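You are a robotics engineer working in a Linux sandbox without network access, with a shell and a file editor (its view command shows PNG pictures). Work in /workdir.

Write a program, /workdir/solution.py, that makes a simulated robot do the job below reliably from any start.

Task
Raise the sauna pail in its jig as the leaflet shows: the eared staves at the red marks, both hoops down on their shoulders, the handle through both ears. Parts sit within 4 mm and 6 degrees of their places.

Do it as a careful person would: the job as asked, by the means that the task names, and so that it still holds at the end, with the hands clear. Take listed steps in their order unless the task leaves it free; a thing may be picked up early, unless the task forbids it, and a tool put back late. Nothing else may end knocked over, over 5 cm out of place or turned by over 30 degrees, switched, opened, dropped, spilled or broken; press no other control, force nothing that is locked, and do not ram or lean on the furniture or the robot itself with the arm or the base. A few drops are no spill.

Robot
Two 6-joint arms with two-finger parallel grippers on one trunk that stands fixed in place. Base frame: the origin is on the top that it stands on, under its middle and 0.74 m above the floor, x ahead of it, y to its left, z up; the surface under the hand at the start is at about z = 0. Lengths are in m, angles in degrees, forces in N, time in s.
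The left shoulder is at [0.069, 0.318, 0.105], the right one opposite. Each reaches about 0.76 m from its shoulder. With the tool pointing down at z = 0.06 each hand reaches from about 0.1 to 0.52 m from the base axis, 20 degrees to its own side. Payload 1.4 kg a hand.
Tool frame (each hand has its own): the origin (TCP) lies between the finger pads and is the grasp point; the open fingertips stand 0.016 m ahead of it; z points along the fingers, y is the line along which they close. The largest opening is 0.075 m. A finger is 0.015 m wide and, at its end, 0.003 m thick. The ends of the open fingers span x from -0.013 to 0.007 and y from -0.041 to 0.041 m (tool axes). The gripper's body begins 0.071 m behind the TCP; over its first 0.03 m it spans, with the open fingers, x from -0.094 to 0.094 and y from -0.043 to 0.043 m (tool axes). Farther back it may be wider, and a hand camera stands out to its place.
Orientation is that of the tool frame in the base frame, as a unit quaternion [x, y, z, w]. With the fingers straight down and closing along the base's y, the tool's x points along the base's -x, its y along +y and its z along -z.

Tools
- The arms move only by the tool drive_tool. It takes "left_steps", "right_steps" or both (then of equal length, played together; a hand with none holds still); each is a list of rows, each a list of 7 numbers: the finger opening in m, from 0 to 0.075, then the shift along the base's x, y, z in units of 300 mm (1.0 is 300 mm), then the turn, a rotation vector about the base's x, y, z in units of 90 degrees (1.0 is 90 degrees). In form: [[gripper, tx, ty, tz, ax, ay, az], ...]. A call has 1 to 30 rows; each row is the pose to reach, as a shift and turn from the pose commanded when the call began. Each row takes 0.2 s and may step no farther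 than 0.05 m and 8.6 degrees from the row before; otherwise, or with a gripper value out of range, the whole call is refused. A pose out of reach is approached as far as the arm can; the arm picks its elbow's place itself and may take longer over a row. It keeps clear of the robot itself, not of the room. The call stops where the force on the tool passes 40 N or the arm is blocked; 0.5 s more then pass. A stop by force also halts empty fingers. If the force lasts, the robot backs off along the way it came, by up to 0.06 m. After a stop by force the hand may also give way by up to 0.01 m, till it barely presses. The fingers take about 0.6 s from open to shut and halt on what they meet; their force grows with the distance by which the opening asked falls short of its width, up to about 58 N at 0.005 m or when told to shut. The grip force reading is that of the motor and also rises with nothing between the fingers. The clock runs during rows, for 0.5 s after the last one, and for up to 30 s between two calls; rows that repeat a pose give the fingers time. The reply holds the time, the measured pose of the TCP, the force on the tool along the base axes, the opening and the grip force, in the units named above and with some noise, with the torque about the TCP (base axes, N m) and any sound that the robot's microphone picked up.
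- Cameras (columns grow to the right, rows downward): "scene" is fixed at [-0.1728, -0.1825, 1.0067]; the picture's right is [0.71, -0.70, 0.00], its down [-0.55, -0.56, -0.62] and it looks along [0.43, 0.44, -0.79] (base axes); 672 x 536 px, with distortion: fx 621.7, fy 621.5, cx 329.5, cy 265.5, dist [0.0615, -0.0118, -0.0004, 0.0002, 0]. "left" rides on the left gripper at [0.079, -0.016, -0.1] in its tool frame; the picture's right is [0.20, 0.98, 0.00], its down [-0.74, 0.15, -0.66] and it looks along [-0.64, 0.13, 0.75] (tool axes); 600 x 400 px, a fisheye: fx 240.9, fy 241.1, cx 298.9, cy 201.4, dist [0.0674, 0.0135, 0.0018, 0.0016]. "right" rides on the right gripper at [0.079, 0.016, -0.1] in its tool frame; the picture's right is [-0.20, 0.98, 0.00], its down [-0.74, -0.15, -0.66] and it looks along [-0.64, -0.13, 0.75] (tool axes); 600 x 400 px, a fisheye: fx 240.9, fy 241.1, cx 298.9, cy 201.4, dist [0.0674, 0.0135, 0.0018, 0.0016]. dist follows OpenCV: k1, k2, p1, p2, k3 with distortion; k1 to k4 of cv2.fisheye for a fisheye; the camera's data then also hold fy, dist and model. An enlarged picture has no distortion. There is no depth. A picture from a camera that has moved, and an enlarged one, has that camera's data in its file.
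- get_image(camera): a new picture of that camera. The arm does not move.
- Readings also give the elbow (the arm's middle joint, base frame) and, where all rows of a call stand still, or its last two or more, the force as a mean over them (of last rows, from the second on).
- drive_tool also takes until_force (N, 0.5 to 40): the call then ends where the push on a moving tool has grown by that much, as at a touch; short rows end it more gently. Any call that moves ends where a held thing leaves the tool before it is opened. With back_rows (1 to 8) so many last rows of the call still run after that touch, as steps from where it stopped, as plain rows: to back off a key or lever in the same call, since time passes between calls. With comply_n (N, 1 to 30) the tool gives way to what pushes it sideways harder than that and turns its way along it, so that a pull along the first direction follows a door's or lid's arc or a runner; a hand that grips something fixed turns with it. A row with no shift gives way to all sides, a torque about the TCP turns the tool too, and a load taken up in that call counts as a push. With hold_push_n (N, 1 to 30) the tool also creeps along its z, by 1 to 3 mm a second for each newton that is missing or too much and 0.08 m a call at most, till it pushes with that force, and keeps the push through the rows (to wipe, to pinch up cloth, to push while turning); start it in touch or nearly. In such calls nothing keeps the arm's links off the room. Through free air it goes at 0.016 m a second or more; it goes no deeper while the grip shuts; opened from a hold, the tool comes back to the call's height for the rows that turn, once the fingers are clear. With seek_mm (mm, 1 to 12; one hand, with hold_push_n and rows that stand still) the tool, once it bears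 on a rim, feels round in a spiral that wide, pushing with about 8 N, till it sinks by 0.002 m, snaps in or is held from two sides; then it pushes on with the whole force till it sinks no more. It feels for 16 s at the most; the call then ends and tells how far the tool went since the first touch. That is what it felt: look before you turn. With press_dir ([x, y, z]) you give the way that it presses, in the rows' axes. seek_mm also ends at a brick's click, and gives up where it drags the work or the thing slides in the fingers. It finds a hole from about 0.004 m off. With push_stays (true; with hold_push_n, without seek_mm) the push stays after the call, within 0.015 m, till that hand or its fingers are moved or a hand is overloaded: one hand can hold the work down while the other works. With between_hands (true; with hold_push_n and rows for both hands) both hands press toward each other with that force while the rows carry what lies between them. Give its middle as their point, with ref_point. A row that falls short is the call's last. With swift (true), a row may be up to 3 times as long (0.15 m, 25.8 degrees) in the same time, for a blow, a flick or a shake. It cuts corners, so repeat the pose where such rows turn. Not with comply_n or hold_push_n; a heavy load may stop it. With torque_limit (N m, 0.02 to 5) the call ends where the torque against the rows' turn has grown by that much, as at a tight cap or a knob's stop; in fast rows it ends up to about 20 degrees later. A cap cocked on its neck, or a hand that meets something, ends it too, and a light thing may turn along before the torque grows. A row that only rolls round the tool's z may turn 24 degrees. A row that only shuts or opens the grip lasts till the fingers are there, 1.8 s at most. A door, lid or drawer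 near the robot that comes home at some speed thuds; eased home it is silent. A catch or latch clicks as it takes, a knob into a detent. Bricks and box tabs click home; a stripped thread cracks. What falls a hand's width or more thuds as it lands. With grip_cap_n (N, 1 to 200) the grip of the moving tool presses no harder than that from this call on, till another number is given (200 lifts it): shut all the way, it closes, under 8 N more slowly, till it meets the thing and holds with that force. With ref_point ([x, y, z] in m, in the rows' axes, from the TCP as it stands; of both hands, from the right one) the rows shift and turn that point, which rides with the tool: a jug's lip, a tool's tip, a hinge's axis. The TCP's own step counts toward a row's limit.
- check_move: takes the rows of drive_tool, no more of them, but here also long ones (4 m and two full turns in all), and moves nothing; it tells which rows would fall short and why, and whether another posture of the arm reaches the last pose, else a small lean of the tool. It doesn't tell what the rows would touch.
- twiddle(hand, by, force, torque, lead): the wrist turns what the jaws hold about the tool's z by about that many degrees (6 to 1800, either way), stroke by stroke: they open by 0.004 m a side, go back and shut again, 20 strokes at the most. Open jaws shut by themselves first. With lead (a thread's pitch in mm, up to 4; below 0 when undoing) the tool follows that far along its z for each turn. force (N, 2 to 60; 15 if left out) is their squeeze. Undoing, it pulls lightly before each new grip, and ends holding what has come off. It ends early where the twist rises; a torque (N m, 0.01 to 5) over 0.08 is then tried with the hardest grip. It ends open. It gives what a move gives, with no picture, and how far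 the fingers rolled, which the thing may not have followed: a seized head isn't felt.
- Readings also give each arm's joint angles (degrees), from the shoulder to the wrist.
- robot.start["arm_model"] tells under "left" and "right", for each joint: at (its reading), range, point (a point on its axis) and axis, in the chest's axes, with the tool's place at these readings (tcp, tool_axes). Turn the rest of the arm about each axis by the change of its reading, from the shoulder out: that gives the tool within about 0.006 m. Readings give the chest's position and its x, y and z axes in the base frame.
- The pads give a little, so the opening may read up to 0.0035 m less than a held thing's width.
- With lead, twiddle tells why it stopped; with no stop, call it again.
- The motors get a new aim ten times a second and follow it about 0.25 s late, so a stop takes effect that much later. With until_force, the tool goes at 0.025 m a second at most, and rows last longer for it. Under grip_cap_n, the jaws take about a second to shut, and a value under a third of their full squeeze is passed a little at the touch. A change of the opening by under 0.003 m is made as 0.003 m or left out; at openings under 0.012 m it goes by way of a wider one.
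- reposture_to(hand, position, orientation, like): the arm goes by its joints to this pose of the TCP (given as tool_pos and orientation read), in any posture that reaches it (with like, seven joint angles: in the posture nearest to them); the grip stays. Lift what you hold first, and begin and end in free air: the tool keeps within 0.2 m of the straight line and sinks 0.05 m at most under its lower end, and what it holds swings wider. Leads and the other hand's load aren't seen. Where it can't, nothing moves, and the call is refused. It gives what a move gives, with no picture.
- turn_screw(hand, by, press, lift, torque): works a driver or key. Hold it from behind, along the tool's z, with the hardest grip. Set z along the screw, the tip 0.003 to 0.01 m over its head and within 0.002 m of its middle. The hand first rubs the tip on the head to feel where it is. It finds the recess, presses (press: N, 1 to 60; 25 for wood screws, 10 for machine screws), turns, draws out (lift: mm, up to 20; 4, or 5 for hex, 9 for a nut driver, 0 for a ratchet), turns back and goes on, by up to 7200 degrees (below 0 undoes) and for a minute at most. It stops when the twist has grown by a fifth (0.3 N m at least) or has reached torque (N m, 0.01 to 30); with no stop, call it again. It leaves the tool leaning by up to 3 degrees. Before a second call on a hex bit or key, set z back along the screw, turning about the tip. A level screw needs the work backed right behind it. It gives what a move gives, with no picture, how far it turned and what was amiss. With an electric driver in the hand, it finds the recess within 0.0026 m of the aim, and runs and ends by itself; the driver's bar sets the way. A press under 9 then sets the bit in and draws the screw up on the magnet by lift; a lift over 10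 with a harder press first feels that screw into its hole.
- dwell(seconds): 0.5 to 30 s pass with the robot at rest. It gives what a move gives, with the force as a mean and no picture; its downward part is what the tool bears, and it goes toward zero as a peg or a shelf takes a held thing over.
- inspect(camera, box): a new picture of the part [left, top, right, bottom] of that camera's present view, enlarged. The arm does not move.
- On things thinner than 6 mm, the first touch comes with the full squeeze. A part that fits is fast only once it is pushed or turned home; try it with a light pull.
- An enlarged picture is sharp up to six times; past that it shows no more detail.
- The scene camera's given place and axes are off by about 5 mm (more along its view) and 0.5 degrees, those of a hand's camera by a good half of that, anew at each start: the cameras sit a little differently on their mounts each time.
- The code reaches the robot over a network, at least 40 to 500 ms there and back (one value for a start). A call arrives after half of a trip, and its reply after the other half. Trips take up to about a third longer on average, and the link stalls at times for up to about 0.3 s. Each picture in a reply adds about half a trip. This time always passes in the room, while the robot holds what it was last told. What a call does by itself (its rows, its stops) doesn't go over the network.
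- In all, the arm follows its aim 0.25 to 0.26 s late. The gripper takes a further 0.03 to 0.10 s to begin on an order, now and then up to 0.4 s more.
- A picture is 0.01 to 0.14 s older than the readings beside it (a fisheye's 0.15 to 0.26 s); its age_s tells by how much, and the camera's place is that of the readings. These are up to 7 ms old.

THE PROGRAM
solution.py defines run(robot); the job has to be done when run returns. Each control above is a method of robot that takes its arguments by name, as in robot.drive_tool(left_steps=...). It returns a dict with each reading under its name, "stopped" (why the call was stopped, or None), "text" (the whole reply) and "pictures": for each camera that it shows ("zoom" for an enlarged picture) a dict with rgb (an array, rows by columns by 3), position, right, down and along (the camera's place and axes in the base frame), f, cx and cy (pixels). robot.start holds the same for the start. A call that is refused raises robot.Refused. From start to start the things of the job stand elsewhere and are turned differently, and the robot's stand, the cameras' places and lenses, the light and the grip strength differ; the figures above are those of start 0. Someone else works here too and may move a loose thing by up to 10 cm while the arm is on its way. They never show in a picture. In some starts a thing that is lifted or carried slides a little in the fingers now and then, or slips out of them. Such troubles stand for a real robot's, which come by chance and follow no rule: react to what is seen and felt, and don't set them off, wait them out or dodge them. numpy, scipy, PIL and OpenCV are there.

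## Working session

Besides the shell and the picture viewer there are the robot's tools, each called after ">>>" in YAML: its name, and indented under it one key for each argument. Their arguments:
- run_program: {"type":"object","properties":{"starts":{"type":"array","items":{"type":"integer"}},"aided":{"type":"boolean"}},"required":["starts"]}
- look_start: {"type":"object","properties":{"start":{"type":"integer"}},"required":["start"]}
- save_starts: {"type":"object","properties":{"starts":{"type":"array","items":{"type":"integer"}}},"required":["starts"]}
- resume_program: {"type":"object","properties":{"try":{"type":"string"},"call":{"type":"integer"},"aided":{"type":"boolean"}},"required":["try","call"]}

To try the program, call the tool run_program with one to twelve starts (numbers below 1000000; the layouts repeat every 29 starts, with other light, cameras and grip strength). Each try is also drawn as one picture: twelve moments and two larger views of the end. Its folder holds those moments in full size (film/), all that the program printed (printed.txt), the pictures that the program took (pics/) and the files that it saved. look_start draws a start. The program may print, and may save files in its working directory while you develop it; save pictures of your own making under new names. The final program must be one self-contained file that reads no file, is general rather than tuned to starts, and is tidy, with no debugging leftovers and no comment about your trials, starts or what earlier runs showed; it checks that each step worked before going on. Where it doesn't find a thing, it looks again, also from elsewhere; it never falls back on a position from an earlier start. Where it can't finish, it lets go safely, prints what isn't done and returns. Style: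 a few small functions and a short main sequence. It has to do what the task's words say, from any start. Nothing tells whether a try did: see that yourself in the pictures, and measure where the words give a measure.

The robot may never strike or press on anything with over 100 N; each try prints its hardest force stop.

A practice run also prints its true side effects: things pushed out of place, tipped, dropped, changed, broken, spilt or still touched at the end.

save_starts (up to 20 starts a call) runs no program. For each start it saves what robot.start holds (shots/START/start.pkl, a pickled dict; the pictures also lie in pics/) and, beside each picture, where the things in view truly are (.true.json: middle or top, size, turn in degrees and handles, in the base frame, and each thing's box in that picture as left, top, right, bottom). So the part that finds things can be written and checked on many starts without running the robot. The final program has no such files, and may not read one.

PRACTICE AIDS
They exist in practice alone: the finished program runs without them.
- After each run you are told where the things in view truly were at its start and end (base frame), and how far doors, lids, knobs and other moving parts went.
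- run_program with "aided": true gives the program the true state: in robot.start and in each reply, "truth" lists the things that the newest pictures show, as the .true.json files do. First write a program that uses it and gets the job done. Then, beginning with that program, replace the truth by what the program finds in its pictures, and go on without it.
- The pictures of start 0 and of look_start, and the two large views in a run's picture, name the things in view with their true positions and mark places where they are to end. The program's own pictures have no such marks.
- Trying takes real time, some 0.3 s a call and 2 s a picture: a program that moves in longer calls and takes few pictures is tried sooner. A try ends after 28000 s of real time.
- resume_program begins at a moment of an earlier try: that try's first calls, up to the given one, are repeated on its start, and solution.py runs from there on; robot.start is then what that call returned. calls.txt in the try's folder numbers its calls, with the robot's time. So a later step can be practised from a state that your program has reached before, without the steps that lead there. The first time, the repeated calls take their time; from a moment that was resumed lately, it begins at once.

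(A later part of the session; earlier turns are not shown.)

```bash
cd /workdir; cat src/c_*.py
```

```text
# ---------------------------------------------------------------- pictures

class View:
    """A picture and its lens. Points and edges are given in the camera's frame.

    Whoever takes the picture sets world and tool: the jig's and the left tool's pose in that frame.
    """

    def __init__(self, picture):
        self.fisheye = picture.get("model") == "fisheye"
        self.bend = picture.get("dist", [0])[:4 if self.fisheye else 2]
        self.focal = np.array([picture["f"], picture.get("fy", picture["f"])])
        self.centre = np.array([picture["cx"], picture["cy"]])
        self.stated = frame(*np.multiply(picture["position"], 1000))
        self.stated[:3, :3] = np.transpose([picture[k] for k in ("right", "down", "along")])
        self.world = self.tool = inv(self.stated)
        self.image = cv2.GaussianBlur(picture["rgb"].astype(np.float32) + 25, (0, 0), 0.7)

    def project(self, points):
        flat = points[..., :2] / np.maximum(points[..., 2:], 1)
        radius = norm(flat, axis=-1, keepdims=True) + 1e-9
        angle = np.arctan(radius) if self.fisheye else np.minimum(radius, 1.2)
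        stretch = np.polyval([*self.bend[::-1], 1], angle ** 2)
        return flat / radius * angle * stretch * self.focal + self.centre

    def inside(self, pixels):
        framed = ((pixels > 4) & (pixels < np.subtract(self.image.shape[1::-1], 5))).all(-1)
        return framed & (norm(pixels - self.centre, axis=-1) < (285 if self.fisheye else np.inf))

    def outline(self, edges, pose):
        """The points, pixels and pixel normals of a part's edge samples."""
        points, along = apply(pose, edges[:, :3]), edges[:, 3:6] @ pose[:3, :3].T
        points = points + edges[:, 6:] * unit(np.cross(along, points))
        pixels = self.project(points)
        return points, pixels, unit(self.project(points + 0.1 * along) - pixels)[:, ::-1] * (1, -1)

    def contrast(self, pixels, normals, reach):
        """The colour contrast across each edge sample, in half-pixel steps to either side."""
        steps = np.arange(-reach - 1, reach + 1.1, 0.5)[:, None, None]
        beside = np.array([-1.5, 0, 1.5])[:, None] * (normals[:, ::-1] * (1, -1))[:, None, None]
        grid = pixels[:, None, None] + steps * normals[:, None, None] + beside
        grid = grid.reshape(len(pixels), -1, 2).astype(np.float32)
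        colour = cv2.remap(self.image, grid, None, cv2.INTER_LINEAR, borderMode=cv2.BORDER_REPLICATE)
        colour = colour.reshape(len(pixels), -1, 3, 3).mean(2)
        return norm((colour[:, 2:] - colour[:, :-2]) / colour.mean(1, keepdims=True), axis=2)

    def visible(self, edges, pose, scenery):
        """The edge samples that none of the scenery (pairs of part and pose) hides."""
        points, pixels, _ = self.outline(edges, pose)
        shown = self.inside(pixels) & (points[:, 2] > 10)
        for part, place in scenery:
            back = inv(place)
            shown[shown] = ~part.hides(back[:3, 3], apply(back, points[shown]))
        return edges[shown]


def best_shift(contrast, slopes):
    """The change of parameters, of unit spread, that lays the edges on most contrast."""
    _, sizes, axes = np.linalg.svd(slopes, full_matrices=False)
    axes = axes[:6]
    slopes = slopes @ axes.T
    mean, cov = np.zeros(len(axes)), np.eye(len(axes))
    for _ in range(6):
        tries = RNG.multivariate_normal(mean, cov, 1500)
        blur = np.median(np.sqrt(np.sum(slopes @ cov * slopes, axis=1)))
        soft = gaussian_filter1d(np.minimum(contrast, 0.2), max(1, blur / 2), axis=1)
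        index = np.clip(2 * tries @ slopes.T + soft.shape[1] / 2, 0, soft.shape[1] - 1).astype(int)
        score = soft[np.arange(len(soft)), index].mean(1) - 0.0003 * np.sum(tries ** 2, axis=1)
        best = tries[np.argsort(-score)[:40]]
        mean, cov = best.mean(0), 1.3 * np.cov(best.T)
    return mean @ axes


def nearest_edges(contrast, reach):
    """How far off the nearest clear edge lies from each sample, and whether there is one."""
    steps = np.arange(-reach, reach + 0.1, 0.5)
    before, here, after = contrast[:, :-2], contrast[:, 1:-1], contrast[:, 2:]
    peaks = (here > after) & (here >= before) & (here > 0.03)
    score = peaks * np.minimum(here, 0.15) * np.exp(-(steps / reach) ** 2)
    between = 0.25 * (before - after) / np.minimum(before - 2 * here + after, -1e-9)
    return (steps + between)[np.arange(len(score)), score.argmax(1)], peaks.any(1)


def fit(view, part, place, cov, scenery, fewest=15):
    """Fit parameters, of prior covariance cov, on which the part's pose place(parameters) depends.

    Returns the parameters, their covariance and the share of the part's edges that were found.
    """
    root = np.linalg.cholesky(cov)
    eye = np.eye(len(cov))
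    guess = np.zeros(len(cov))
    for scale, reach in [(1, 0), (0.5, 0), (0.25, 0), (0, 3), (0, 2), (0, 2)]:
        pose = place(root @ guess)
        edges = view.visible(part.edges, pose, scenery(pose))
        if len(edges) < fewest:
            return root @ guess, cov, 0
        edges = RNG.permutation(edges)[:400 if scale else 1000]
        _, pixels, normals = view.outline(edges, pose)
        shifted = [view.outline(edges, place(root @ (guess + 0.01 * e)))[1] for e in eye]
        slopes = 100 * np.sum((shifted - pixels) * normals, axis=2).T
        spread = scale * np.median(norm(slopes, axis=1))
        if spread > 1:
            contrast = view.contrast(pixels, normals, min(60, int(3 * spread) + 3))
            guess += scale * best_shift(contrast, scale * slopes)
        elif reach:
            misses, found = nearest_edges(view.contrast(pixels, normals, reach), reach)
            step = 0 * guess
            for _ in range(6):
                weights = found / (1 + (4 * (misses - slopes @ step) / reach) ** 2) * 16 / np.sqrt(len(edges))
                information = eye + slopes.T * weights @ slopes
                step = np.linalg.solve(information, slopes.T * weights @ misses - guess)
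            guess += step
    share = np.mean(found & (abs(misses - slopes @ step) < 0.7))
    return root @ guess, root @ inv(information) @ root.T, share


def scan(view, part, spots, turns, count=3):
    """The likeliest poses of a part that stands level at one of the spots, turned by one of the turns."""
    across, down = (cv2.Sobel(np.log(view.image), cv2.CV_32F, *d) / 8 for d in ((1, 0), (0, 1)))
    angles = np.arange(12) * np.pi / 12
    maps = np.array([norm(across * np.cos(a) + down * np.sin(a), axis=2) for a in angles])
    maps = np.clip(maps - 2 * np.roll(maps, 6, axis=0), 0, 0.08)
    maps = np.array([cv2.GaussianBlur(cv2.dilate(m, np.ones((3, 3))), (0, 0), 1) for m in maps])
    spots = spots[view.inside(view.project(apply(view.world, spots)))]
    spots, turns = np.tile(spots, (len(turns), 1)), np.repeat(turns, len(spots))
    scores = np.zeros(len(spots))
    for i, edge in enumerate(RNG.permutation(part.edges)[:150]):
        if i % 15 == 14:
            keep = np.argsort(-scores)[:max(2000, len(scores) // 3)]
            spots, turns, scores = spots[keep], turns[keep], scores[keep]
        spin = np.exp(1j * np.radians(turns))
        point, along = (np.c_[(spin * complex(x, y)).real, (spin * complex(x, y)).imag, 0 * turns + z]
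                        for x, y, z in (edge[:3], edge[3:6]))
        _, pixels, normals = view.outline(np.c_[spots + point, along, 0 * turns + edge[6]], view.world)
        seen = view.inside(pixels)
        column, row = pixels[seen].round().astype(int).T
        scores[seen] += maps[np.round(np.arctan2(*normals[seen].T[::-1]) * 12 / np.pi).astype(int) % 12, row, column]
    poses = []
    while scores.any() and len(poses) < count:
        best = scores.argmax()
        poses.append(frame(*spots[best], rz=turns[best]))
        scores[norm(spots - spots[best], axis=1) < 30] = 0
    return poses
```

```bash
cd /workdir; cat src/d_*.py src/e_*.py
```

```text
# ---------------------------------------------------------------- the arm

JOINTS = [0, 1, 3, 4, 5, 6]
BACKLASH = np.array([0.15, 0.03, 0, 0.05, 0.07, 0.05])
FRICTION = np.array([0.4, 0.85, 0.8, 0.6, 0.7, 0.5])      # how far an aim leads a moving joint
LEAD_RANGE = (-1.2, -2.2, -1.8, -3.2, -1.6, -1.3), (1, 2.2, 1.4, 1.4, 1.5, 1.4)
SAG = np.array([0, 0.5, 0, 4, 12, 4])                     # degrees per metre of the hand's lever
STRIDE = np.array([7, 8, 7, 5, 5, 3])                     # about the mm that a degree moves the hand
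ROW = np.array([300, 300, 300, 90, 90, 90])


class Arm:
    """The left arm: its kinematics, its errors and a servo that works against joint friction.

    The errors are those of the base's pose, the joints' zeros, their sag and the camera's mount.
    """

    def __init__(self, robot, base):
        start, model = robot.start, robot.start["arm_model"]["left"]
        self.robot, self.base = robot, base
        self.zero, self.limits = np.array(model["at"])[JOINTS], np.array(model["range"])[JOINTS].T
        self.limits[0, 2] = 25                            # the elbow is never stretched out
        self.pivots = 1000 * (np.array(model["point"])[JOINTS] + start["chest position"])
        self.axes = unit(np.array(model["axis"])[JOINTS])
        self.tool = frame(*1000 * np.add(model["tcp"], start["chest position"]))
        self.tool[:3, :3] = np.linalg.multi_dot(np.linalg.svd(np.transpose(model["tool_axes"]))[::2])
        self.error = np.zeros(24)
        self.cov = np.diag(np.square([15, 15, 6, 1, 1, 1, 1, 1, 1, 1.2, 2, 2,
                                      0.01, 1, 1, 3, 4, 4, 2.3, 2.3, 2.3, 0.25, 0.25, 0.25]))
        self.lead = np.array([-FRICTION, FRICTION]) + (0, 0.35, 0, 0, 0, 0)
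        self.aim, self.opening = self.tool, 75
        self.motor, self.slack = self.zero, np.zeros(6)
        self.read(start)

    def chain(self, q):
        """The tool's pose and the joints' axes and pivots in the base frame, by the drawing."""
        pose, axes, pivots = np.eye(4), [], []
        for axis, pivot, angle in zip(self.axes, self.pivots, q - self.zero):
            axes.append(pose[:3, :3] @ axis)
            pivots.append(apply(pose, pivot))
            step = frame(0, 0, 0, *axis * angle)
            step[:3, 3] = pivot - step[:3, :3] @ pivot
            pose = pose @ step
        return pose @ self.tool, axes, np.array(pivots)

    def nominal(self, q):
        """The tool's pose in the base frame by the drawing, and its Jacobian."""
        pose, axes, pivots = self.chain(q)
        return pose, np.c_[np.radians(np.cross(axes, pose[:3, 3] - pivots)), axes].T

    def spine(self, q):
        """Points along the middle of the arm, from above the shoulder to the wrist."""
        pivots = apply(frame(*self.error[:6]) @ self.base, self.chain(q)[2])
        return np.linspace(pivots[1:-1], pivots[2:], 9).transpose(1, 0, 2).reshape(-1, 3)[5:]

    def pose(self, q=None, change=0):
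        """The tool's true pose, now or at the joint angles q, with the errors changed by so much."""
        q, error = self.q if q is None else q, self.error + change
        pose, slopes = self.nominal(q)
        levers = -(np.degrees(slopes[2]) + np.cross(slopes[3:].T, pose[:3, :3] @ (-35, 0, -90))[:, 2]) / 1000
        return frame(*error[:6]) @ self.base @ self.nominal(q + error[6:12] + (SAG + error[12:18]) * levers)[0]

    def mount(self, change=0):
        return MOUNT @ frame(*(self.error + change)[18:])

    def slopes(self, q):
        return np.kron(np.eye(2), self.base[:3, :3]) @ self.nominal(q)[1]

    def solve(self, goal, q=None):
        """The joint angles for a pose of the tool, or None where it is out of reach."""
        if q is None:
            local = inv(self.base) @ goal
            bearing = np.degrees(np.arctan2(*(local[:3, 3] - self.pivots[0])[1::-1]))
            roll = np.degrees(np.arctan2(-local[0, 1], local[1, 1])) - bearing
            q = np.array([-bearing, 20, 80, 70, 90, (roll + 180) % 360 - 180])
        for _ in range(25):
            miss = offset(goal, self.pose(q))
            if norm(miss) < 0.02:
                return q if self.leeway(q) > 1 else None
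            step = np.linalg.solve(self.slopes(q), miss)
            q = q + step * min(1, 20 / abs(step).max())
        return None

    def leeway(self, q):
        return min((q - self.limits[0]).min(), (self.limits[1] - q).min())

    def read(self, reply):
        """Take in the readings; the tool's position refines the rounded joint angles."""
        motor = np.array(reply["left_joint angles"])[JOINTS]
        pose, slopes = self.nominal(motor)
        miss, slopes = 1000 * np.array(reply["left_tool_pos"]) - pose[:3, 3], slopes[:3]
        motor += slopes.T @ np.linalg.solve(slopes @ slopes.T + 8 * np.eye(3), miss)
        self.slack = np.clip(self.slack + (self.motor - motor) / 0.15, -1, 1)
        self.motor, self.q = motor, motor + BACKLASH * self.slack
        self.width, self.force = 1000 * reply["left_opening"], np.array(reply["left_contact_force"])

    def drive(self, aims, **options):
        """Command these joint angles one after the other, as rows of poses."""
        poses = [self.aim]
        for aim in aims:
            last, step = poses[-1], offset(self.nominal(aim)[0], poses[-1])
            count = int(max(norm(step[:3]) / 45, norm(step[3:]) / 8)) + 1
            poses += [moved(last, step * (i + 1) / count) for i in range(count)]
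        for first in range(1, len(poses), 30):
            rows = [[self.opening / 1000, *(offset(p, self.aim) / ROW).tolist()] for p in poses[first:first + 30]]
            reply = self.robot.drive_tool(left_steps=rows, **options)
            self.aim = poses[first + len(rows) - 1]
            self.read(reply)
            if reply["stopped"]:
                self.aim = self.nominal(self.motor)[0]
                raise Trouble("the arm was stopped: " + reply["stopped"])

    def follow(self, path, learn=True):
        """Drive through joint angles; each aim leads its joint by what friction takes."""
        ways = np.clip(np.diff([self.q, *path], axis=0) / 0.03, -1, 1)
        leads = self.lead.mean(0) + ways * (self.lead[1] - self.lead[0]) / 2
        aims = np.clip(path + leads, *self.limits + [[0.3], [-0.3]])
        self.drive([*aims, aims[-1]])
        driven = np.flatnonzero(abs(ways[-1]) == 1)
        if len(path) > 1:
            self.slack[driven] = -ways[-1, driven]
            self.q = self.motor + BACKLASH * self.slack
        if learn:
            self.lead[(ways[-1, driven] > 0).astype(int), driven] += np.clip((path[-1] - self.q)[driven], -0.5, 0.5) / 2
            self.lead = np.clip(self.lead, *LEAD_RANGE)

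    def rest(self, opening=None):
        """Stand with no pull on the joints, and set the fingers' opening."""
        self.opening = self.opening if opening is None else opening
        self.drive([self.motor + self.lead.mean(0)] * (1 if opening is None else 5))

    def line(self, goal, stride=6, learn=True):
        """Move the tool along a straight line."""
        start, path = self.pose(), [self.q]
        step = offset(goal, start)
        count = int(norm(step * (1, 1, 1, 3, 3, 3)) / stride) + 1
        for i in range(count):
            path.append(self.solve(moved(start, step * (i + 1) / count), path[-1]))
            require(path[-1] is not None, "a pose is out of reach")
        self.follow(np.array(path[1:]), learn)

    def glide(self, goal, point=np.eye(4), stride=3):
        """Take a frame that rides on the tool to the goal in short steps, each from where it has got to."""
        start = self.pose() @ point
        step = offset(goal, start)
        count = int(norm(step[:3]) / stride) + 1
        for i in range(count):
            target = moved(start, step * (i + 1) / count)
            self.line(target @ inv(point), np.inf)
            require(offset(target, self.pose() @ point)[:3] @ unit(step[:3]) < 5, "the way is blocked")

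    @contextlib.contextmanager
    def way_back(self):
        """If what follows fails, take the tool back to where it stands now."""
        start = self.pose()
        try:
            yield
        except Trouble:
            self.glide(start, stride=4)
            raise

    def settle(self, goal, point=np.eye(4), weights=(1, 1, 1, 1.5, 1.5, 1.5), tolerance=0.7):
        """Bring a frame that rides on the tool to the goal, moving as few joints as will do."""
        def miss(q):
            return weights * offset(inv(goal) @ self.pose(q) @ point, np.eye(4))

        for attempt in range(14):
            now = miss(self.q)
            if norm(now) < tolerance:
                break
            require(attempt < 4 or norm(now) < 6, "the way is blocked")
            slopes = np.transpose([100 * (miss(self.q + 0.01 * e) - now) for e in np.eye(6)])
            options = []
            for used in list(itertools.product((0, 1), repeat=6))[1:]:
                step = -np.linalg.lstsq(slopes * used, now, rcond=None)[0]
                options.append((np.sum((now + slopes @ step) ** 2) + np.sum((0.06 * slopes * used) ** 2), step))
            step = min(options, key=lambda option: option[0])[1]
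            self.follow(np.array([np.clip(self.q + step, *(self.limits + [[1], [-1]]))]))
        return norm(miss(self.q))


def route(start, goal, free):
    """Joint angles from start to goal along which free(q) holds (RRT-connect, then shortcuts)."""
    def steps(a, b):
        return np.linspace(a, b, int(norm((b - a) * STRIDE) / 8) + 2)[1:]

    def grow(tree, target):
        nearest = np.argmin([norm((branch[-1] - target) * STRIDE) for branch in tree])
        way = list(itertools.takewhile(free, steps(tree[nearest][-1], target)))
        tree += [tree[nearest] + [q] for q in way[:0:-5][::-1]]
        return tree[nearest] + [target] if way and np.allclose(way[-1], target) else None

    trees, low, high = ([[start]], [[goal]]), np.minimum(start, goal), np.maximum(start, goal)
    for attempt in range(1500):
        side = attempt % 2
        if attempt:
            spread = np.array([10, 15, 20, 25, 15, 15]) * min(2, 0.5 + attempt / 60)
            grow(trees[side], RNG.uniform(low - spread, high + spread))
        joined = grow(trees[1 - side], trees[side][-1][-1])
        if joined:
            path = trees[side][-1] + joined[-2::-1]
            path = path[::-1] if side else path
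            break
    else:
        raise Trouble("no free way was found")
    path = np.vstack([start, *[steps(a, b) for a, b in zip(path, path[1:])]])
    for _ in range(25 if attempt else 0):
        i, j = sorted(RNG.choice(len(path), 2, replace=False))
        if all(map(free, RNG.permutation(steps(path[i], path[j])))):
            path = np.vstack([path[:i + 1], steps(path[i], path[j]), path[j + 1:]])
    return path[:0:-2][::-1]


# ---------------------------------------------------------------- the workplace

DOWN = frame(ry=180)
DRIFT = np.diag(np.square([0] * 6 + [0.06] * 6 + [0] * 12))
GIRTH = 36                                                # the radius of the arm's links
FOUND = 0.6                                               # the share of its edges by which a thing counts as seen


def looking(arm, x, y, z, lean, roll=0, swing=0):
    """A tool pose at this place that leans away from the arm's base, or swung aside from that."""
    bearing = np.degrees(np.arctan2(*((x, y, z) - apply(arm.base, arm.pivots[0]))[1::-1]))
    return frame(x, y, z, rz=bearing + swing) @ frame(ry=-lean) @ frame(rz=roll) @ DOWN


class Cell:
    """What stands where, what the left hand holds, and the means to look and to move among it.

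    The poses of the hand and of what it holds are given in the tool's frame.
    """

    def __init__(self, robot):
        self.robot, self.arm, self.hand, self.held = robot, Arm(robot, np.eye(4)), make_hand(75), None
        self.jig, self.bottom, self.handle = make_jig(), make_bottom(), make_handle()
        self.staves = [make_stave(x == SLOTS[-1][0], frame(x + 7.4, y, 6.2, rz=180)) for x, y in SLOTS]
        self.hoops = [make_hoop("broad hoop", 78.9, 22), make_hoop("narrow hoop", 75.75, 14)]
        self.parts = [self.jig, *self.staves]
        self.shoulder = Part("shoulder", [box(-65, 65, -65, 65, -60, 130)])
        self.view = self.source = self.grip = self.width = None   # the last picture; how the held piece was taken

    def riders(self):
        return [(part, part.pose) for part in (self.hand, self.held) if part]

    def scenery(self, part, pose, world):
        """All things with their poses in the camera's frame; the one part takes this pose."""
        things = [(p, world @ p.pose) for p in self.parts] + [(p, self.view.tool @ at) for p, at in self.riders()]
        return [(p, at) for p, at in things if p is not part] + [(part, pose)]

    def look(self, *viewpoint):
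        """Take a picture with the hand camera and calibrate the arm on the jig in it."""
        arm = self.arm
        if viewpoint:
            self.travel(looking(arm, *viewpoint), 25)
        self.view = View(self.robot.get_image(camera="left")["pictures"]["left"])
        self.view.tool, arm.cov = inv(arm.mount()), arm.cov + DRIFT
        return self.calibrate(self.jig, lambda z: inv(arm.pose(change=z) @ arm.mount(z)),
                              lambda pose: self.scenery(self.jig, pose, pose))

    def calibrate(self, part, place, scenery=lambda pose: []):
        arm = self.arm
        change, cov, share = fit(self.view, part, place, arm.cov, scenery)
        if share > FOUND:
            arm.error, arm.cov = arm.error + change, cov
        self.view.world = inv(arm.pose() @ arm.mount())
        return share > FOUND

    def measure(self, part, guess, spread, fewest=15):
        """The share of a part's edges found in the last picture, and its pose, from a guess of this spread."""
        view = self.view

        def pose(z):
            return frame(*z) @ guess if part is self.held else guess @ frame(*z)
        change, _, share = fit(view, part, lambda z: (view.tool if part is self.held else view.world) @ pose(z),
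                               np.diag(np.square(spread)), lambda at: self.scenery(part, at, view.world), fewest)
        return share, pose(change)

    def locate(self, part, spread, least=FOUND):
        share, pose = self.measure(part, part.pose, spread)
        if share > least:
            part.pose = pose
        return share > least

    def clearance(self, q, riders, limit, skip=()):
        """How near the arm and the riders (parts with their poses in the tool's frame) come to anything."""
        pose, spine = self.arm.pose(q), self.arm.spine(q)
        parts = [part for part in self.parts if part not in skip]
        for part in parts:
            limit = part.distance(apply(inv(part.pose), spine), limit + GIRTH) - GIRTH
        for rider, place in riders:
            place = pose @ place
            limit = min(limit, (rider.wire @ place[2, :3]).min() + place[2, 3])
            for part in (*parts, self.shoulder):
                if limit > 0:
                    limit = gap(rider, place, part, part.pose, limit)
        return limit

    def room(self, pose, opening, skip=()):
        """How well a pose of the tool, and the way up from it, keep from things and from the joints' limits."""
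        total = 0
        for height in (0, 20, 45):
            q = self.arm.solve(raised(pose, height))
            if q is None:
                return -np.inf
            room = self.clearance(q, [(make_hand(opening), np.eye(4))], 30, skip)
            total -= 1 / max(0.01, min(room, 1.5 * self.arm.leeway(q)))
        return total

    def travel(self, goal, margin=10):
        """Take the tool to a pose by a way that keeps the margin, as far as the ends allow."""
        arm, riders = self.arm, self.riders()
        ends = [arm.q, arm.solve(goal)]
        require(ends[1] is not None, "a pose is out of reach")
        room = [self.clearance(q, riders, margin) for q in ends]

        def free(q):
            away = [max(0, norm((q - end) * STRIDE) - 40) for end in ends]
            need = min(margin, *[min(0.6 * r, r - 1) + 0.1 * d for r, d in zip(room, away)])
            return arm.leeway(q) > 0.5 and self.clearance(q, riders, need + 1) > need
        arm.follow(route(*ends, free))

    def set_fingers(self, opening):
        self.arm.rest(opening)
        self.hand = make_hand(round(self.arm.width, 1))
```

```bash
cd /workdir; cat src/f_*.py; cat src/z_dev.py
```

```text
# ---------------------------------------------------------------- finding things

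TABLE_VIEWS = [(-30, -270, 250, 28, -20), (-100, 250, 250, 20, 0), (0, -260, 250, 28, -60),
               (60, 200, 250, 28, 0), (-180, -320, 250, 28, 30), (-120, 320, 250, 28, -30)]


def grid(middle, reach, spacing=4):
    steps = np.arange(-reach, reach, spacing)
    return np.array([(x, y, 0) for x in steps for y in steps], float) + middle


def search(cell, part, spots, turns, spread=ON_TABLE):
    """The best fit of a level part in the last picture: the share of its edges found, and its pose."""
    fits = [cell.measure(part, guess, spread, len(part.edges) / 3) for guess in scan(cell.view, part, spots, turns)]
    return max(fits, key=lambda entry: entry[0], default=(0, part.pose))


def find_station(cell):
    """Find the jig and the leaflet in the scene picture; if the arm is in the way, raise and swing it."""
    arm, leaflet, parts = cell.arm, make_leaflet(), cell.parts
    for swing in (0, -35, 70, 0):
        cell.view, cell.parts = View(cell.robot.get_image(camera="scene")["pictures"]["scene"]), []
        cell.view.tool = cell.view.world @ arm.pose()
        share, pose = search(cell, cell.jig, grid(arm.pivots[0] * (1, 1, 0) + (350, 0, 0), 350, 5), range(-8, 9, 4))
        leaflet_share, leaflet.pose = search(cell, leaflet, grid(pose[:3, 3] + (400, 0, 0), 280, 5), range(-12, 13, 3))
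        cell.parts = parts
        if min(share, leaflet_share) > 0.48:
            break
        arm.line(looking(arm, *arm.pose()[:2, 3], 250, 25))
        arm.follow(np.linspace(arm.q, arm.q + (swing, 0, 0, 0, 0, 0), 20))
    else:
        raise Trouble("the jig and its leaflet were not found")
    arm.base, leaflet.pose = inv(pose), inv(pose) @ leaflet.pose
    cell.shoulder.pose = arm.base @ frame(*arm.pivots[0])
    cell.parts.append(leaflet)


def calibrate_arm(cell):
    """Look at the jig and at the fingers in several postures, then round the table."""
    seen = 0
    for viewpoint in ((), (-70, 0, 250, 25, 0), (-30, -40, 250, 25, -80), (-30, 40, 250, 25, 80)):
        seen += cell.look(*viewpoint)
        cell.calibrate(cell.hand, lambda z: inv(cell.arm.mount(z)))
    require(seen > 1, "the hand camera does not find the jig")
    for viewpoint in TABLE_VIEWS[:2]:
        cell.look(*viewpoint)
        for piece in (cell.bottom, *cell.hoops, cell.handle):
            if piece not in cell.parts:
                spot(cell, piece)


def spot(cell, piece):
    """Search the last picture for a loose piece, and note it if it is there."""
    spots = grid(CRADLE, 60, 3) if piece is cell.handle else grid((0, 0, 0), 550)
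    share, pose = search(cell, piece, spots, piece.turns, piece.spread)
    if share > (0.5 if piece in cell.hoops else FOUND):
        piece.pose = pose
        cell.parts.append(piece)


def find(cell, piece):
    """Look for a piece from one place after another, first near where it last was."""
    for viewpoint in sorted(TABLE_VIEWS, key=lambda place: norm(place[:3] - piece.pose[:3, 3])):
        if piece not in cell.parts:
            cell.look(*viewpoint)
            spot(cell, piece)
    require(piece in cell.parts, f"the {piece.name} was not found")


def confirm(cell, piece, spread, least=0.45):
    """Look at a piece again; if it is not there, forget its place."""
    cell.look()
    if not cell.locate(piece, spread, least):
        cell.parts.remove(piece)
        raise Trouble(f"the {piece.name} is not where it was")


# ================================================================ development harness
import os, pickle, time, traceback, json
np.set_printoptions(precision=2, suppress=True, linewidth=220)
CFG = json.load(open('/workdir/cfg.json'))
class Rec:
    def __init__(s, robot, n=0): s.r, s.start, s.Refused, s.n, s.truth, s.t = robot, robot.start, robot.Refused, n, None, 0
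    def __getattr__(s, name):
        f = getattr(s.r, name)
        def g(**k):
            o = f(**k); s.n += 1
            if o.get('truth'): s.truth = o['truth']
            if 'reach' in o['text'] or o.get('stopped') or 'hear' in o['text'] or 'sound' in o['text']:
                log('   !!', s.n, o.get('stopped'), [l for l in o['text'].split('\n') if 'reach' in l or 'hear' in l or 'sound' in l], both=True)
            return o
        return g
def log(*a, both=False):
    with open('log.txt', 'a') as f: print(*a, file=f)
    if both: print(*a)
_near = near
def near(pose, goal, d, a):
    r = _near(pose, goal, d, a); log('   near', r, offset(inv(goal) @ pose, np.eye(4)), d, a); return r
_require = require
def require(c, text):
    if not c: log(f'   TROUBLE at call {REC.n}:', text, both=True)
    _require(c, text)
_carried = carried
def carried(cell):
    g = cell.grip; r = _carried(cell)
    if g is not cell.grip: log(f'   SLID at call {REC.n}', cell.held.name, offset(cell.grip @ inv(g), np.eye(4)), both=True)
    return r
_set = Cell.set_fingers
def set_fingers(s, o):
    _set(s, o)
    if o == 0: log('   width', s.arm.width)
Cell.set_fingers = set_fingers
REC = None; COUNT = [0]
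_view_init = View.__init__
def view_init(s, p):
    _view_init(s, p); s.rgb = p['rgb']; s.n = REC.n; s.ov = None
View.__init__ = view_init
_fit = fit
def fit(view, part, place, cov, scenery, *a):
    r = _fit(view, part, place, cov, scenery, *a)
    pose = place(r[0]); e = view.visible(part.edges, pose, scenery(pose))
    if CFG.get('verbose', 1) and (part.name != 'jig' or len(e)): log(f'   [{view.n}] {part.name} {r[2]:.2f} n{len(e)}', r[0] if len(r[0]) < 7 else offset(inv(pose), inv(place(0 * r[0]))))
    if CFG.get('overlay', 1):
        if view.ov is None: view.ov = cv2.resize(view.rgb[:, :, ::-1], None, fx=2, fy=2, interpolation=cv2.INTER_CUBIC)
        if len(e):
            for p in view.outline(e, pose)[1]:
                cv2.circle(view.ov, tuple(np.round((p * 2 + .5) * 16).astype(int)), 11, (0, 0, 255) if r[2] < FOUND else (255, 255, 0) if part.name == 'jig' else (0, 255, 0), -1, cv2.LINE_AA, 4)
        os.makedirs('ov', exist_ok=True); cv2.imwrite(f'ov/{view.n:04d}.jpg', view.ov)
    if CFG.get('keep'):
        os.makedirs('fits', exist_ok=True); COUNT[0] += 1
        pickle.dump(dict(n=view.n, name=part.name, pose=pose, prior=place(0 * r[0]), share=r[2], scenery=[(p.name, m) for p, m in scenery(pose)], width=REC.cell.arm.width), open(f'fits/{COUNT[0]:04d}.pkl', 'wb'))
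        if not os.path.exists(f'fits/v{view.n:04d}.png'): cv2.imwrite(f'fits/v{view.n:04d}.png', view.rgb[:, :, ::-1])
    return r
_settle = Arm.settle
def settle(s, *a, **k):
    n = REC.n; r = _settle(s, *a, **k)
    if CFG.get('verbose', 1): log(f'   settle {r:.2f} in {REC.n - n}')
    return r
Arm.settle = settle
SERVO = []
_follow = Arm.follow
def follow(s, path, *a, **k):
    q0, m0, lead = s.q.copy(), s.motor.copy(), s.lead.copy(); drive = s.drive; got = []
    s.drive = lambda aims, **o: (got.append(np.array(aims)), drive(aims, **o))
    try: _follow(s, path, *a, **k)
    finally: del s.drive
    SERVO.append(dict(n=REC.n, q0=q0, m0=m0, lead=lead, path=path, aims=got[0], q=s.q.copy(), m=s.motor.copy(), force=s.force, held=REC.cell.held and REC.cell.held.name))
Arm.follow = follow
_route = route
def route(a, b, free):
    t = time.time(); r = _route(a, b, free)
    if CFG.get('verbose', 1): log(f'   route {len(r)} rows {time.time() - t:.1f}s')
    return r
def zoom(cell, name, point, size=100):
    v = cell.view; C = inv(v.world); u = v.project(apply(inv(C), np.array([point], float)))[0]
    u = np.clip(u, size / 2, (600 - size / 2, 400 - size / 2))
    p = cell.robot.inspect(camera='left', box=[int(u[0] - size / 2), int(u[1] - size / 2), int(u[0] + size / 2), int(u[1] + size / 2)])['pictures']['zoom']
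    z = View(p); rel = inv(v.stated) @ z.stated; rel[:3, 3] = 0
    os.makedirs('zoom', exist_ok=True); cv2.imwrite(f'zoom/{name}.png', p['rgb'][:, :, ::-1])
    pickle.dump((p, C @ rel, cell.arm.pose(), {q.name + str(i): q.pose for i, q in enumerate(cell.parts)}, cell.held and cell.held.pose), open(f'zoom/{name}.pkl', 'wb'))
if CFG.get('extra'): exec(open(CFG['extra']).read())
def dump(cell):
    parts = {id(p): p for p in [*cell.parts, *cell.staves, cell.hand]}
    d = dict(cell.__dict__); d.pop('robot'); d.pop('view', None); a = dict(cell.arm.__dict__); a.pop('robot'); d['arm'] = a
    enc = lambda v: ('P', id(v)) if isinstance(v, Part) else [enc(x) for x in v] if isinstance(v, list) else v
    for v in [*d.values(), *cell.hoops]:
        if isinstance(v, Part): parts[id(v)] = v
    return {k: enc(v) for k, v in d.items()}, {k: dict(p.__dict__) for k, p in parts.items()}
def restore(d, parts, robot):
    P = {}
    for k, v in parts.items(): P[k] = Part.__new__(Part); P[k].__dict__.update(v)
    dec = lambda v: P[v[1]] if isinstance(v, tuple) and v[0] == 'P' else [dec(x) for x in v] if isinstance(v, list) else v
    cell = Cell.__new__(Cell); cell.__dict__.update({k: dec(v) for k, v in d.items()}); cell.robot = robot
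    a = Arm.__new__(Arm); a.__dict__.update(d['arm']); a.robot = robot; cell.arm = a
    return cell
def run(robot):
    global REC
    REC = Rec(robot); first = 0
    if CFG.get('resume'):
        first, REC.n, d, parts = pickle.load(open(CFG['resume'], 'rb')); cell = restore(d, parts, REC)
    else: cell = Cell(REC)
    REC.cell = cell; t0 = time.time(); marks = []
    try:
        for k, (name, *step) in enumerate(STEPS[:CFG.get('stop', 99)]):
            if k < first: continue
            pickle.dump((k, REC.n, *dump(cell)), open(f'ck{k:02d}.pkl', 'wb'))
            log(f'== {k} {name}: call {REC.n}, {time.time() - t0:.0f}s'); marks.append(f'{k}:{REC.n}')
            if not persist(cell, *step): log('NOT DONE', name, both=True); pickle.dump((k, REC.n, *dump(cell)), open('ckfail.pkl', 'wb')); persist(cell, put_back); break
        pickle.dump((k + 1, REC.n, *dump(cell)), open(f'ck{k + 1:02d}.pkl', 'wb')); log(f'== end: call {REC.n}, {time.time() - t0:.0f}s cpu {time.process_time():.0f}', *marks, both=True)
    except Exception:
        log('call', REC.n, traceback.format_exc()[-900:], both=True)
    pickle.dump(SERVO, open('servo.pkl', 'wb'))
```

```bash
cd /workdir; cat src/g_*.py
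```

```text
# ---------------------------------------------------------------- handling

HELD = (0.4, 0.7, 0.4, 1.2, 0.15, 1.5)     # how a piece may shift and turn in the tool's frame
SLID = (3, 0.7, 3, 1.2, 3, 1.5)


def pick(cell, piece, grasp, back, lift):
    """Grasp a piece, given the tool's pose in the piece's frame, and lift it."""
    arm = cell.arm
    cell.set_fingers(piece.width + 16)
    cell.travel(raised(piece.pose, back) @ grasp)
    confirm(cell, piece, piece.spread)
    arm.line(raised(piece.pose, back) @ grasp)
    with arm.way_back():
        arm.line(piece.pose @ grasp)
        arm.settle(piece.pose @ grasp, tolerance=1.2)
        confirm(cell, piece, piece.spread, 0.4)
        require(near(arm.pose(), piece.pose @ grasp, 4, 6), f"the fingers are not round the {piece.name}")
        cell.set_fingers(0)
        if abs(arm.width - piece.width) > 4:
            cell.set_fingers(piece.width + 16)
            raise Trouble(f"the {piece.name} is not in the fingers")
    cell.look()
    cell.parts.remove(piece)
    cell.held, cell.source, cell.width = piece, piece.pose, arm.width
    cell.grip = piece.pose = inv(arm.pose()) @ piece.pose
    arm.line(raised(arm.pose(), lift))
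    carried(cell)


def holding(cell):
    """Whether a piece is still between the fingers."""
    if cell.held and cell.arm.width < cell.width / 2:
        cell.held.pose, cell.held = cell.source, None
    return cell.held is not None


def carried(cell):
    """Look at the held piece again, which may have slid in the fingers; its pose in the jig's frame."""
    piece = cell.held
    require(holding(cell), f"the {piece.name} slipped out of the fingers")
    cell.look()
    (share, steady), (slid_share, slid) = (cell.measure(piece, cell.grip, spread, 100) for spread in (HELD, SLID))
    if slid_share > max(FOUND, share) + 0.1:
        cell.grip = piece.pose = slid
    elif share > FOUND + 0.1:
        piece.pose = steady
    return cell.arm.pose() @ piece.pose


def let_go(cell, opening, way):
    """Open the fingers and draw them back by this shift."""
    piece, arm = cell.held, cell.arm
    piece.pose, cell.held = arm.pose() @ piece.pose, None
    cell.parts.append(piece)
    cell.set_fingers(opening)
    arm.line(frame(*way) @ arm.pose())


# ---------------------------------------------------------------- the job

# For each stave: its slot, its place round the jig, and the grasp (side, tilt, shift, height).
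STAVES = [(4, 90, -1, 38, 4, 145), (9, 270, 1, 45, 8, 145),
          (0, 126, -1, 40, -7, 122), (6, 234, 1, 42, -9, 123), (5, 198, -1, -5, 0, 113), (2, 162, -1, 25, -5, 123),
          (1, 54, -1, 0, -8, 119), (3, 18, -1, 15, 0, 113), (7, 306, 1, 0, 0, 119), (8, 342, 1, 25, -5, 123)]
PAIL_VIEWS = [(-20, -160, 220, 40, 60), (-20, 160, 220, 40, -60)]
HANDLE_VIEW = (-100, -10, 260, 40, -20)
TIP, HANDLE_GRASP = frame(y=180), frame(y=7, ry=-30) @ frame(z=4, rz=-90) @ DOWN


def place_bottom(cell):
    arm, bottom = cell.arm, cell.bottom
    seats = [frame(z=PLATFORM, rz=turn) for turn in range(0, 360, 36)]

    def room(grasp, *places):
        return max(cell.room(place @ grasp, 38, [bottom]) for place in places) - 0.2 * grasp[2, 2]
    if not holding(cell):
        find(cell, bottom)
        grasps = [inv(bottom.pose) @ looking(arm, *bottom.pose[:3, 3] + (0, 0, 38), lean, 0, swing)
                  for lean in range(10, 51, 10) for swing in range(-42, 43, 7)]
        grasps = sorted(grasps, key=lambda grasp: -room(grasp, bottom.pose))[:12]
        pick(cell, bottom, max(grasps, key=lambda grasp: room(grasp, bottom.pose) + room(grasp, *seats)), 45, 40)
    seat = max(seats, key=lambda place: room(inv(bottom.pose), place))
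    cell.travel(raised(seat, 25) @ inv(bottom.pose))
    with arm.way_back():
        for height in (6, 1):
            carried(cell)
            arm.line(raised(seat, height) @ inv(bottom.pose))
            arm.settle(raised(seat, height), bottom.pose, (1, 1, 0.6, 0.7, 0.7, 0.8), 0.45)
        require(near(carried(cell), seat, 3, 2), "the bottom does not go down")
    let_go(cell, 36, (0, 0, 45))
    confirm(cell, bottom, ON_TABLE)
    require(near(bottom.pose, seat, 1.3, 1.3), "the bottom is off its seat")


def place_stave(cell, slot, angle, side, tilt, shift, height):
    arm, stave, eared = cell.arm, cell.staves[slot], height > STAVE_TOP
    seat = frame(rz=angle) @ frame(INSIDE + 0.2, 0, FLOOR)
    if not holding(cell):
        require(stave in cell.parts, f"the {stave.name} is lost")
        pick(cell, stave, frame(3.8, shift * side, height, rz=90 * side) @ DOWN @ frame(ry=-tilt), 25 if eared else 15, 27)
    cell.travel(seat @ frame(12, 0, 25, ry=3 if 90 < angle < 270 else 0) @ inv(stave.pose))
    for out, up in ((5, 22), (1.2, 20)):
        carried(cell)
        arm.settle(seat @ frame(out, 0, up), stave.pose, (1, 1, 0.5, 1.2, 1.2, 1), 0.7)
    require(near(carried(cell), seat @ frame(1.2, 0, 20), 2.5, 2.5), f"the {stave.name} is not over its place")
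    with arm.way_back():
        arm.line(raised(seat, -1) @ inv(stave.pose), 2, False)
        require(near(carried(cell), seat, 3.5, 3), f"the {stave.name} does not go down")
    let_go(cell, 20, (0, 0, 30 if eared else 22))
    confirm(cell, stave, (1, 1, 1, 1, 1, 2), 0.4)
    require(near(stave.pose, seat, 3, 4), f"the {stave.name} is off its seat")


def place_hoop(cell, which, shoulder, release):
    arm, hoop, seat = cell.arm, cell.hoops[which], frame(z=shoulder, rz=145)
    if not holding(cell):
        find(cell, hoop)
        pinch = frame(hoop.inner + 0.9, 6, hoop.height + 8, rz=-90) @ DOWN @ frame(ry=-38)
        poses = [frame(*hoop.pose[:3, 3], rz=turn) for turn in range(0, 360, 15)]
        hoop.pose = max(poses, key=lambda pose: cell.room(pose @ pinch, 18, [hoop]))
        pick(cell, hoop, pinch, 20, 30)
    cell.travel(raised(seat, 222 - shoulder) @ inv(hoop.pose), 12)
    with arm.way_back():
        for z in (208, 180, 143, release):
            carried(cell)
            arm.glide(raised(seat, z - shoulder), hoop.pose)
            if z in (208, 143):
                arm.settle(raised(seat, z - shoulder), hoop.pose, (1, 1, 0.4, 1, 1, 0.1), 0.5)
    let_go(cell, 6, (0, 0, 35))


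def check_hoop(cell, which, shoulder):
    hoop, seat = cell.hoops[which], frame(z=shoulder)
    for viewpoint in PAIL_VIEWS:
        cell.look(*viewpoint)
        fits = [cell.measure(hoop, raised(seat, z), (1, 1, 3, 2, 2, 0.01)) for z in range(0, 50, 8)]
        share, hoop.pose = max(fits, key=lambda entry: entry[0])
        if share > 0.45 and near(hoop.pose, seat, 3, 3):
            return
    raise Trouble(f"the {hoop.name} is not down")


@contextlib.contextmanager
def onlooker(cell):
    """Bring the right hand's camera level with the ears for a while; gives its picture."""
    start, base = cell.robot.start, cell.arm.base
    home = frame(*np.multiply(start["right_tool_pos"], 1000))
    home[:3, :3] = Rotation.from_quat(start["right_orientation"]).as_matrix()
    step = offset(inv(base) @ frame(185, -370, 205, rz=72) @ frame(ry=-55) @ frame(rz=10) @ DOWN, home) / ROW

    def move(way):
        rows = [[0.075, *(way * step * min(1, i / 22)).tolist()] for i in range(1, 26)]
        require(not cell.robot.drive_tool(right_steps=rows)["stopped"], "the right arm was stopped")
    move(1)
    try:
        view = View(cell.robot.get_image(camera="right")["pictures"]["right"])
        require(align(cell, view, view.world @ inv(base), cell.jig, (10, 10, 10, 3, 3, 3)), "the right camera does not find the jig")
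        yield view
    finally:
        move(-1)


def align(cell, view, world, part, spread):
    """Correct the pose of a camera other than the left hand's on a part that it shows."""
    cell.view, view.tool = view, world @ cell.arm.pose()
    change, _, share = fit(view, part, lambda z: frame(*z) @ world @ part.pose, np.diag(np.square(spread)),
                           lambda pose: cell.scenery(part, pose, pose @ inv(part.pose)))
    view.world = frame(*change) @ world
    view.tool = view.world @ cell.arm.pose()
    return share > 0.5


def aim_handle(cell, wide, ear, goal):
    """Bring the handle's tip to a goal before an ear's hole, as an enlarged picture shows the two."""
    for _ in range(4):
        carried(cell)
        u, v = wide.project(apply(wide.world @ ear.pose, np.array([3.5, 0, HOLE - 10]))).astype(int).tolist()
        close = View(cell.robot.inspect(camera="right", box=[u - 45, v - 45, u + 45, v + 45])["pictures"]["zoom"])
        if align(cell, close, close.world @ wide.stated @ wide.world, ear, (0.1, 0.1, 0.1, 0.5, 0.5, 0.3)):
            cell.locate(cell.held, (0.3, 0.7, 0.7, 0.01, 0.6, 0.4), 0.5)
        if near(cell.arm.pose() @ cell.held.pose @ TIP, goal, 1.2, 2):
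            break
        cell.arm.settle(goal, cell.held.pose @ TIP, (1, 0.7, 1, 2, 0.3, 2), 0.6)


def ear_line(cell):
    """The eared staves, right one first, and the frame midway between their holes."""
    ears = cell.staves[9], cell.staves[4]
    first, second = (apply(ear.pose, np.array([3.5, 0, HOLE])) for ear in ears)
    return ears, frame(*(first + second) / 2, *np.degrees(np.cross((0, 1, 0), unit(second - first))))


def place_handle(cell):
    arm, handle = cell.arm, cell.handle
    if not holding(cell):
        cell.look(*PAIL_VIEWS[0])
        for ear in ear_line(cell)[0]:
            cell.locate(ear, (0.5, 1, 0.3, 0.5, 0.2, 1))
        find(cell, handle)
        pick(cell, handle, HANDLE_GRASP, 30, 40)
    ears, axis = ear_line(cell)
    cell.travel(axis @ frame(y=-90) @ inv(handle.pose @ TIP), 12)
    with onlooker(cell) as wide, arm.way_back():
        for ear, before, beyond in zip(ears, (-78, 61), (52, 86)):
            aim_handle(cell, wide, ear, axis @ frame(y=before))
            arm.glide(axis @ frame(y=beyond), handle.pose @ TIP)
    leave_handle(cell)


def leave_handle(cell):
    carried(cell)
    cell.arm.settle(ear_line(cell)[1] @ frame(y=-90), cell.handle.pose, (0.5, 1, 0.5, 1, 0.1, 1), 0.8)
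    let_go(cell, 26, (0, -25, 0))


def check_handle(cell):
    """Look whether the handle lies midway in the ears; if not, take it again and shift it."""
    handle, seat = cell.handle, ear_line(cell)[1] @ frame(y=-90)
    if not holding(cell):
        cell.look(*HANDLE_VIEW)
        require(cell.locate(handle, (1, 3, 1, 0.5, 0.01, 0.5)), "the handle is not seen in the ears")
        if near(handle.pose, seat, 2.5, 3):
            return
        pick(cell, handle, HANDLE_GRASP, 30, 0)
    leave_handle(cell)
    raise Trouble("the handle had to be shifted")


def put_back(cell):
    """Set a held piece down where it was taken from."""
    if holding(cell):
        piece = cell.held
        cell.travel(raised(cell.source, 30) @ inv(piece.pose))
        cell.arm.settle(raised(cell.source, 30), piece.pose)
        cell.arm.glide(cell.source, piece.pose)
        let_go(cell, piece.width + 12, (0, 0, 30))


STEPS = [("finding the jig", find_station), ("looking round", calibrate_arm), ("the bottom", place_bottom),
         *[(f"the stave at {plan[1]} degrees", place_stave, *plan) for plan in STAVES],
         ("the broad hoop", place_hoop, 0, 44, 96), ("its seat", check_hoop, 0, 44),
         ("the narrow hoop", place_hoop, 1, 104, 130.5), ("its seat", check_hoop, 1, 104),
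         ("the handle", place_handle), ("its centring", check_handle)]


def persist(cell, step, *arguments):
    """Do a step, trying again after trouble; whether it was done."""
    for _ in range(4):
        try:
            step(cell, *arguments)
            return True
        except (Trouble, cell.robot.Refused) as trouble:
            print("Trouble:", trouble)
            cell.arm.read(cell.robot.dwell(seconds=1))
    return False


def run(robot):
    cell = Cell(robot)
    for done, (_, *step) in enumerate(STEPS):
        if not persist(cell, *step):
            persist(cell, put_back)
            print("Not done:", ", ".join(name for name, *_ in STEPS[done:]))
            return
    print("The pail is raised.")
```

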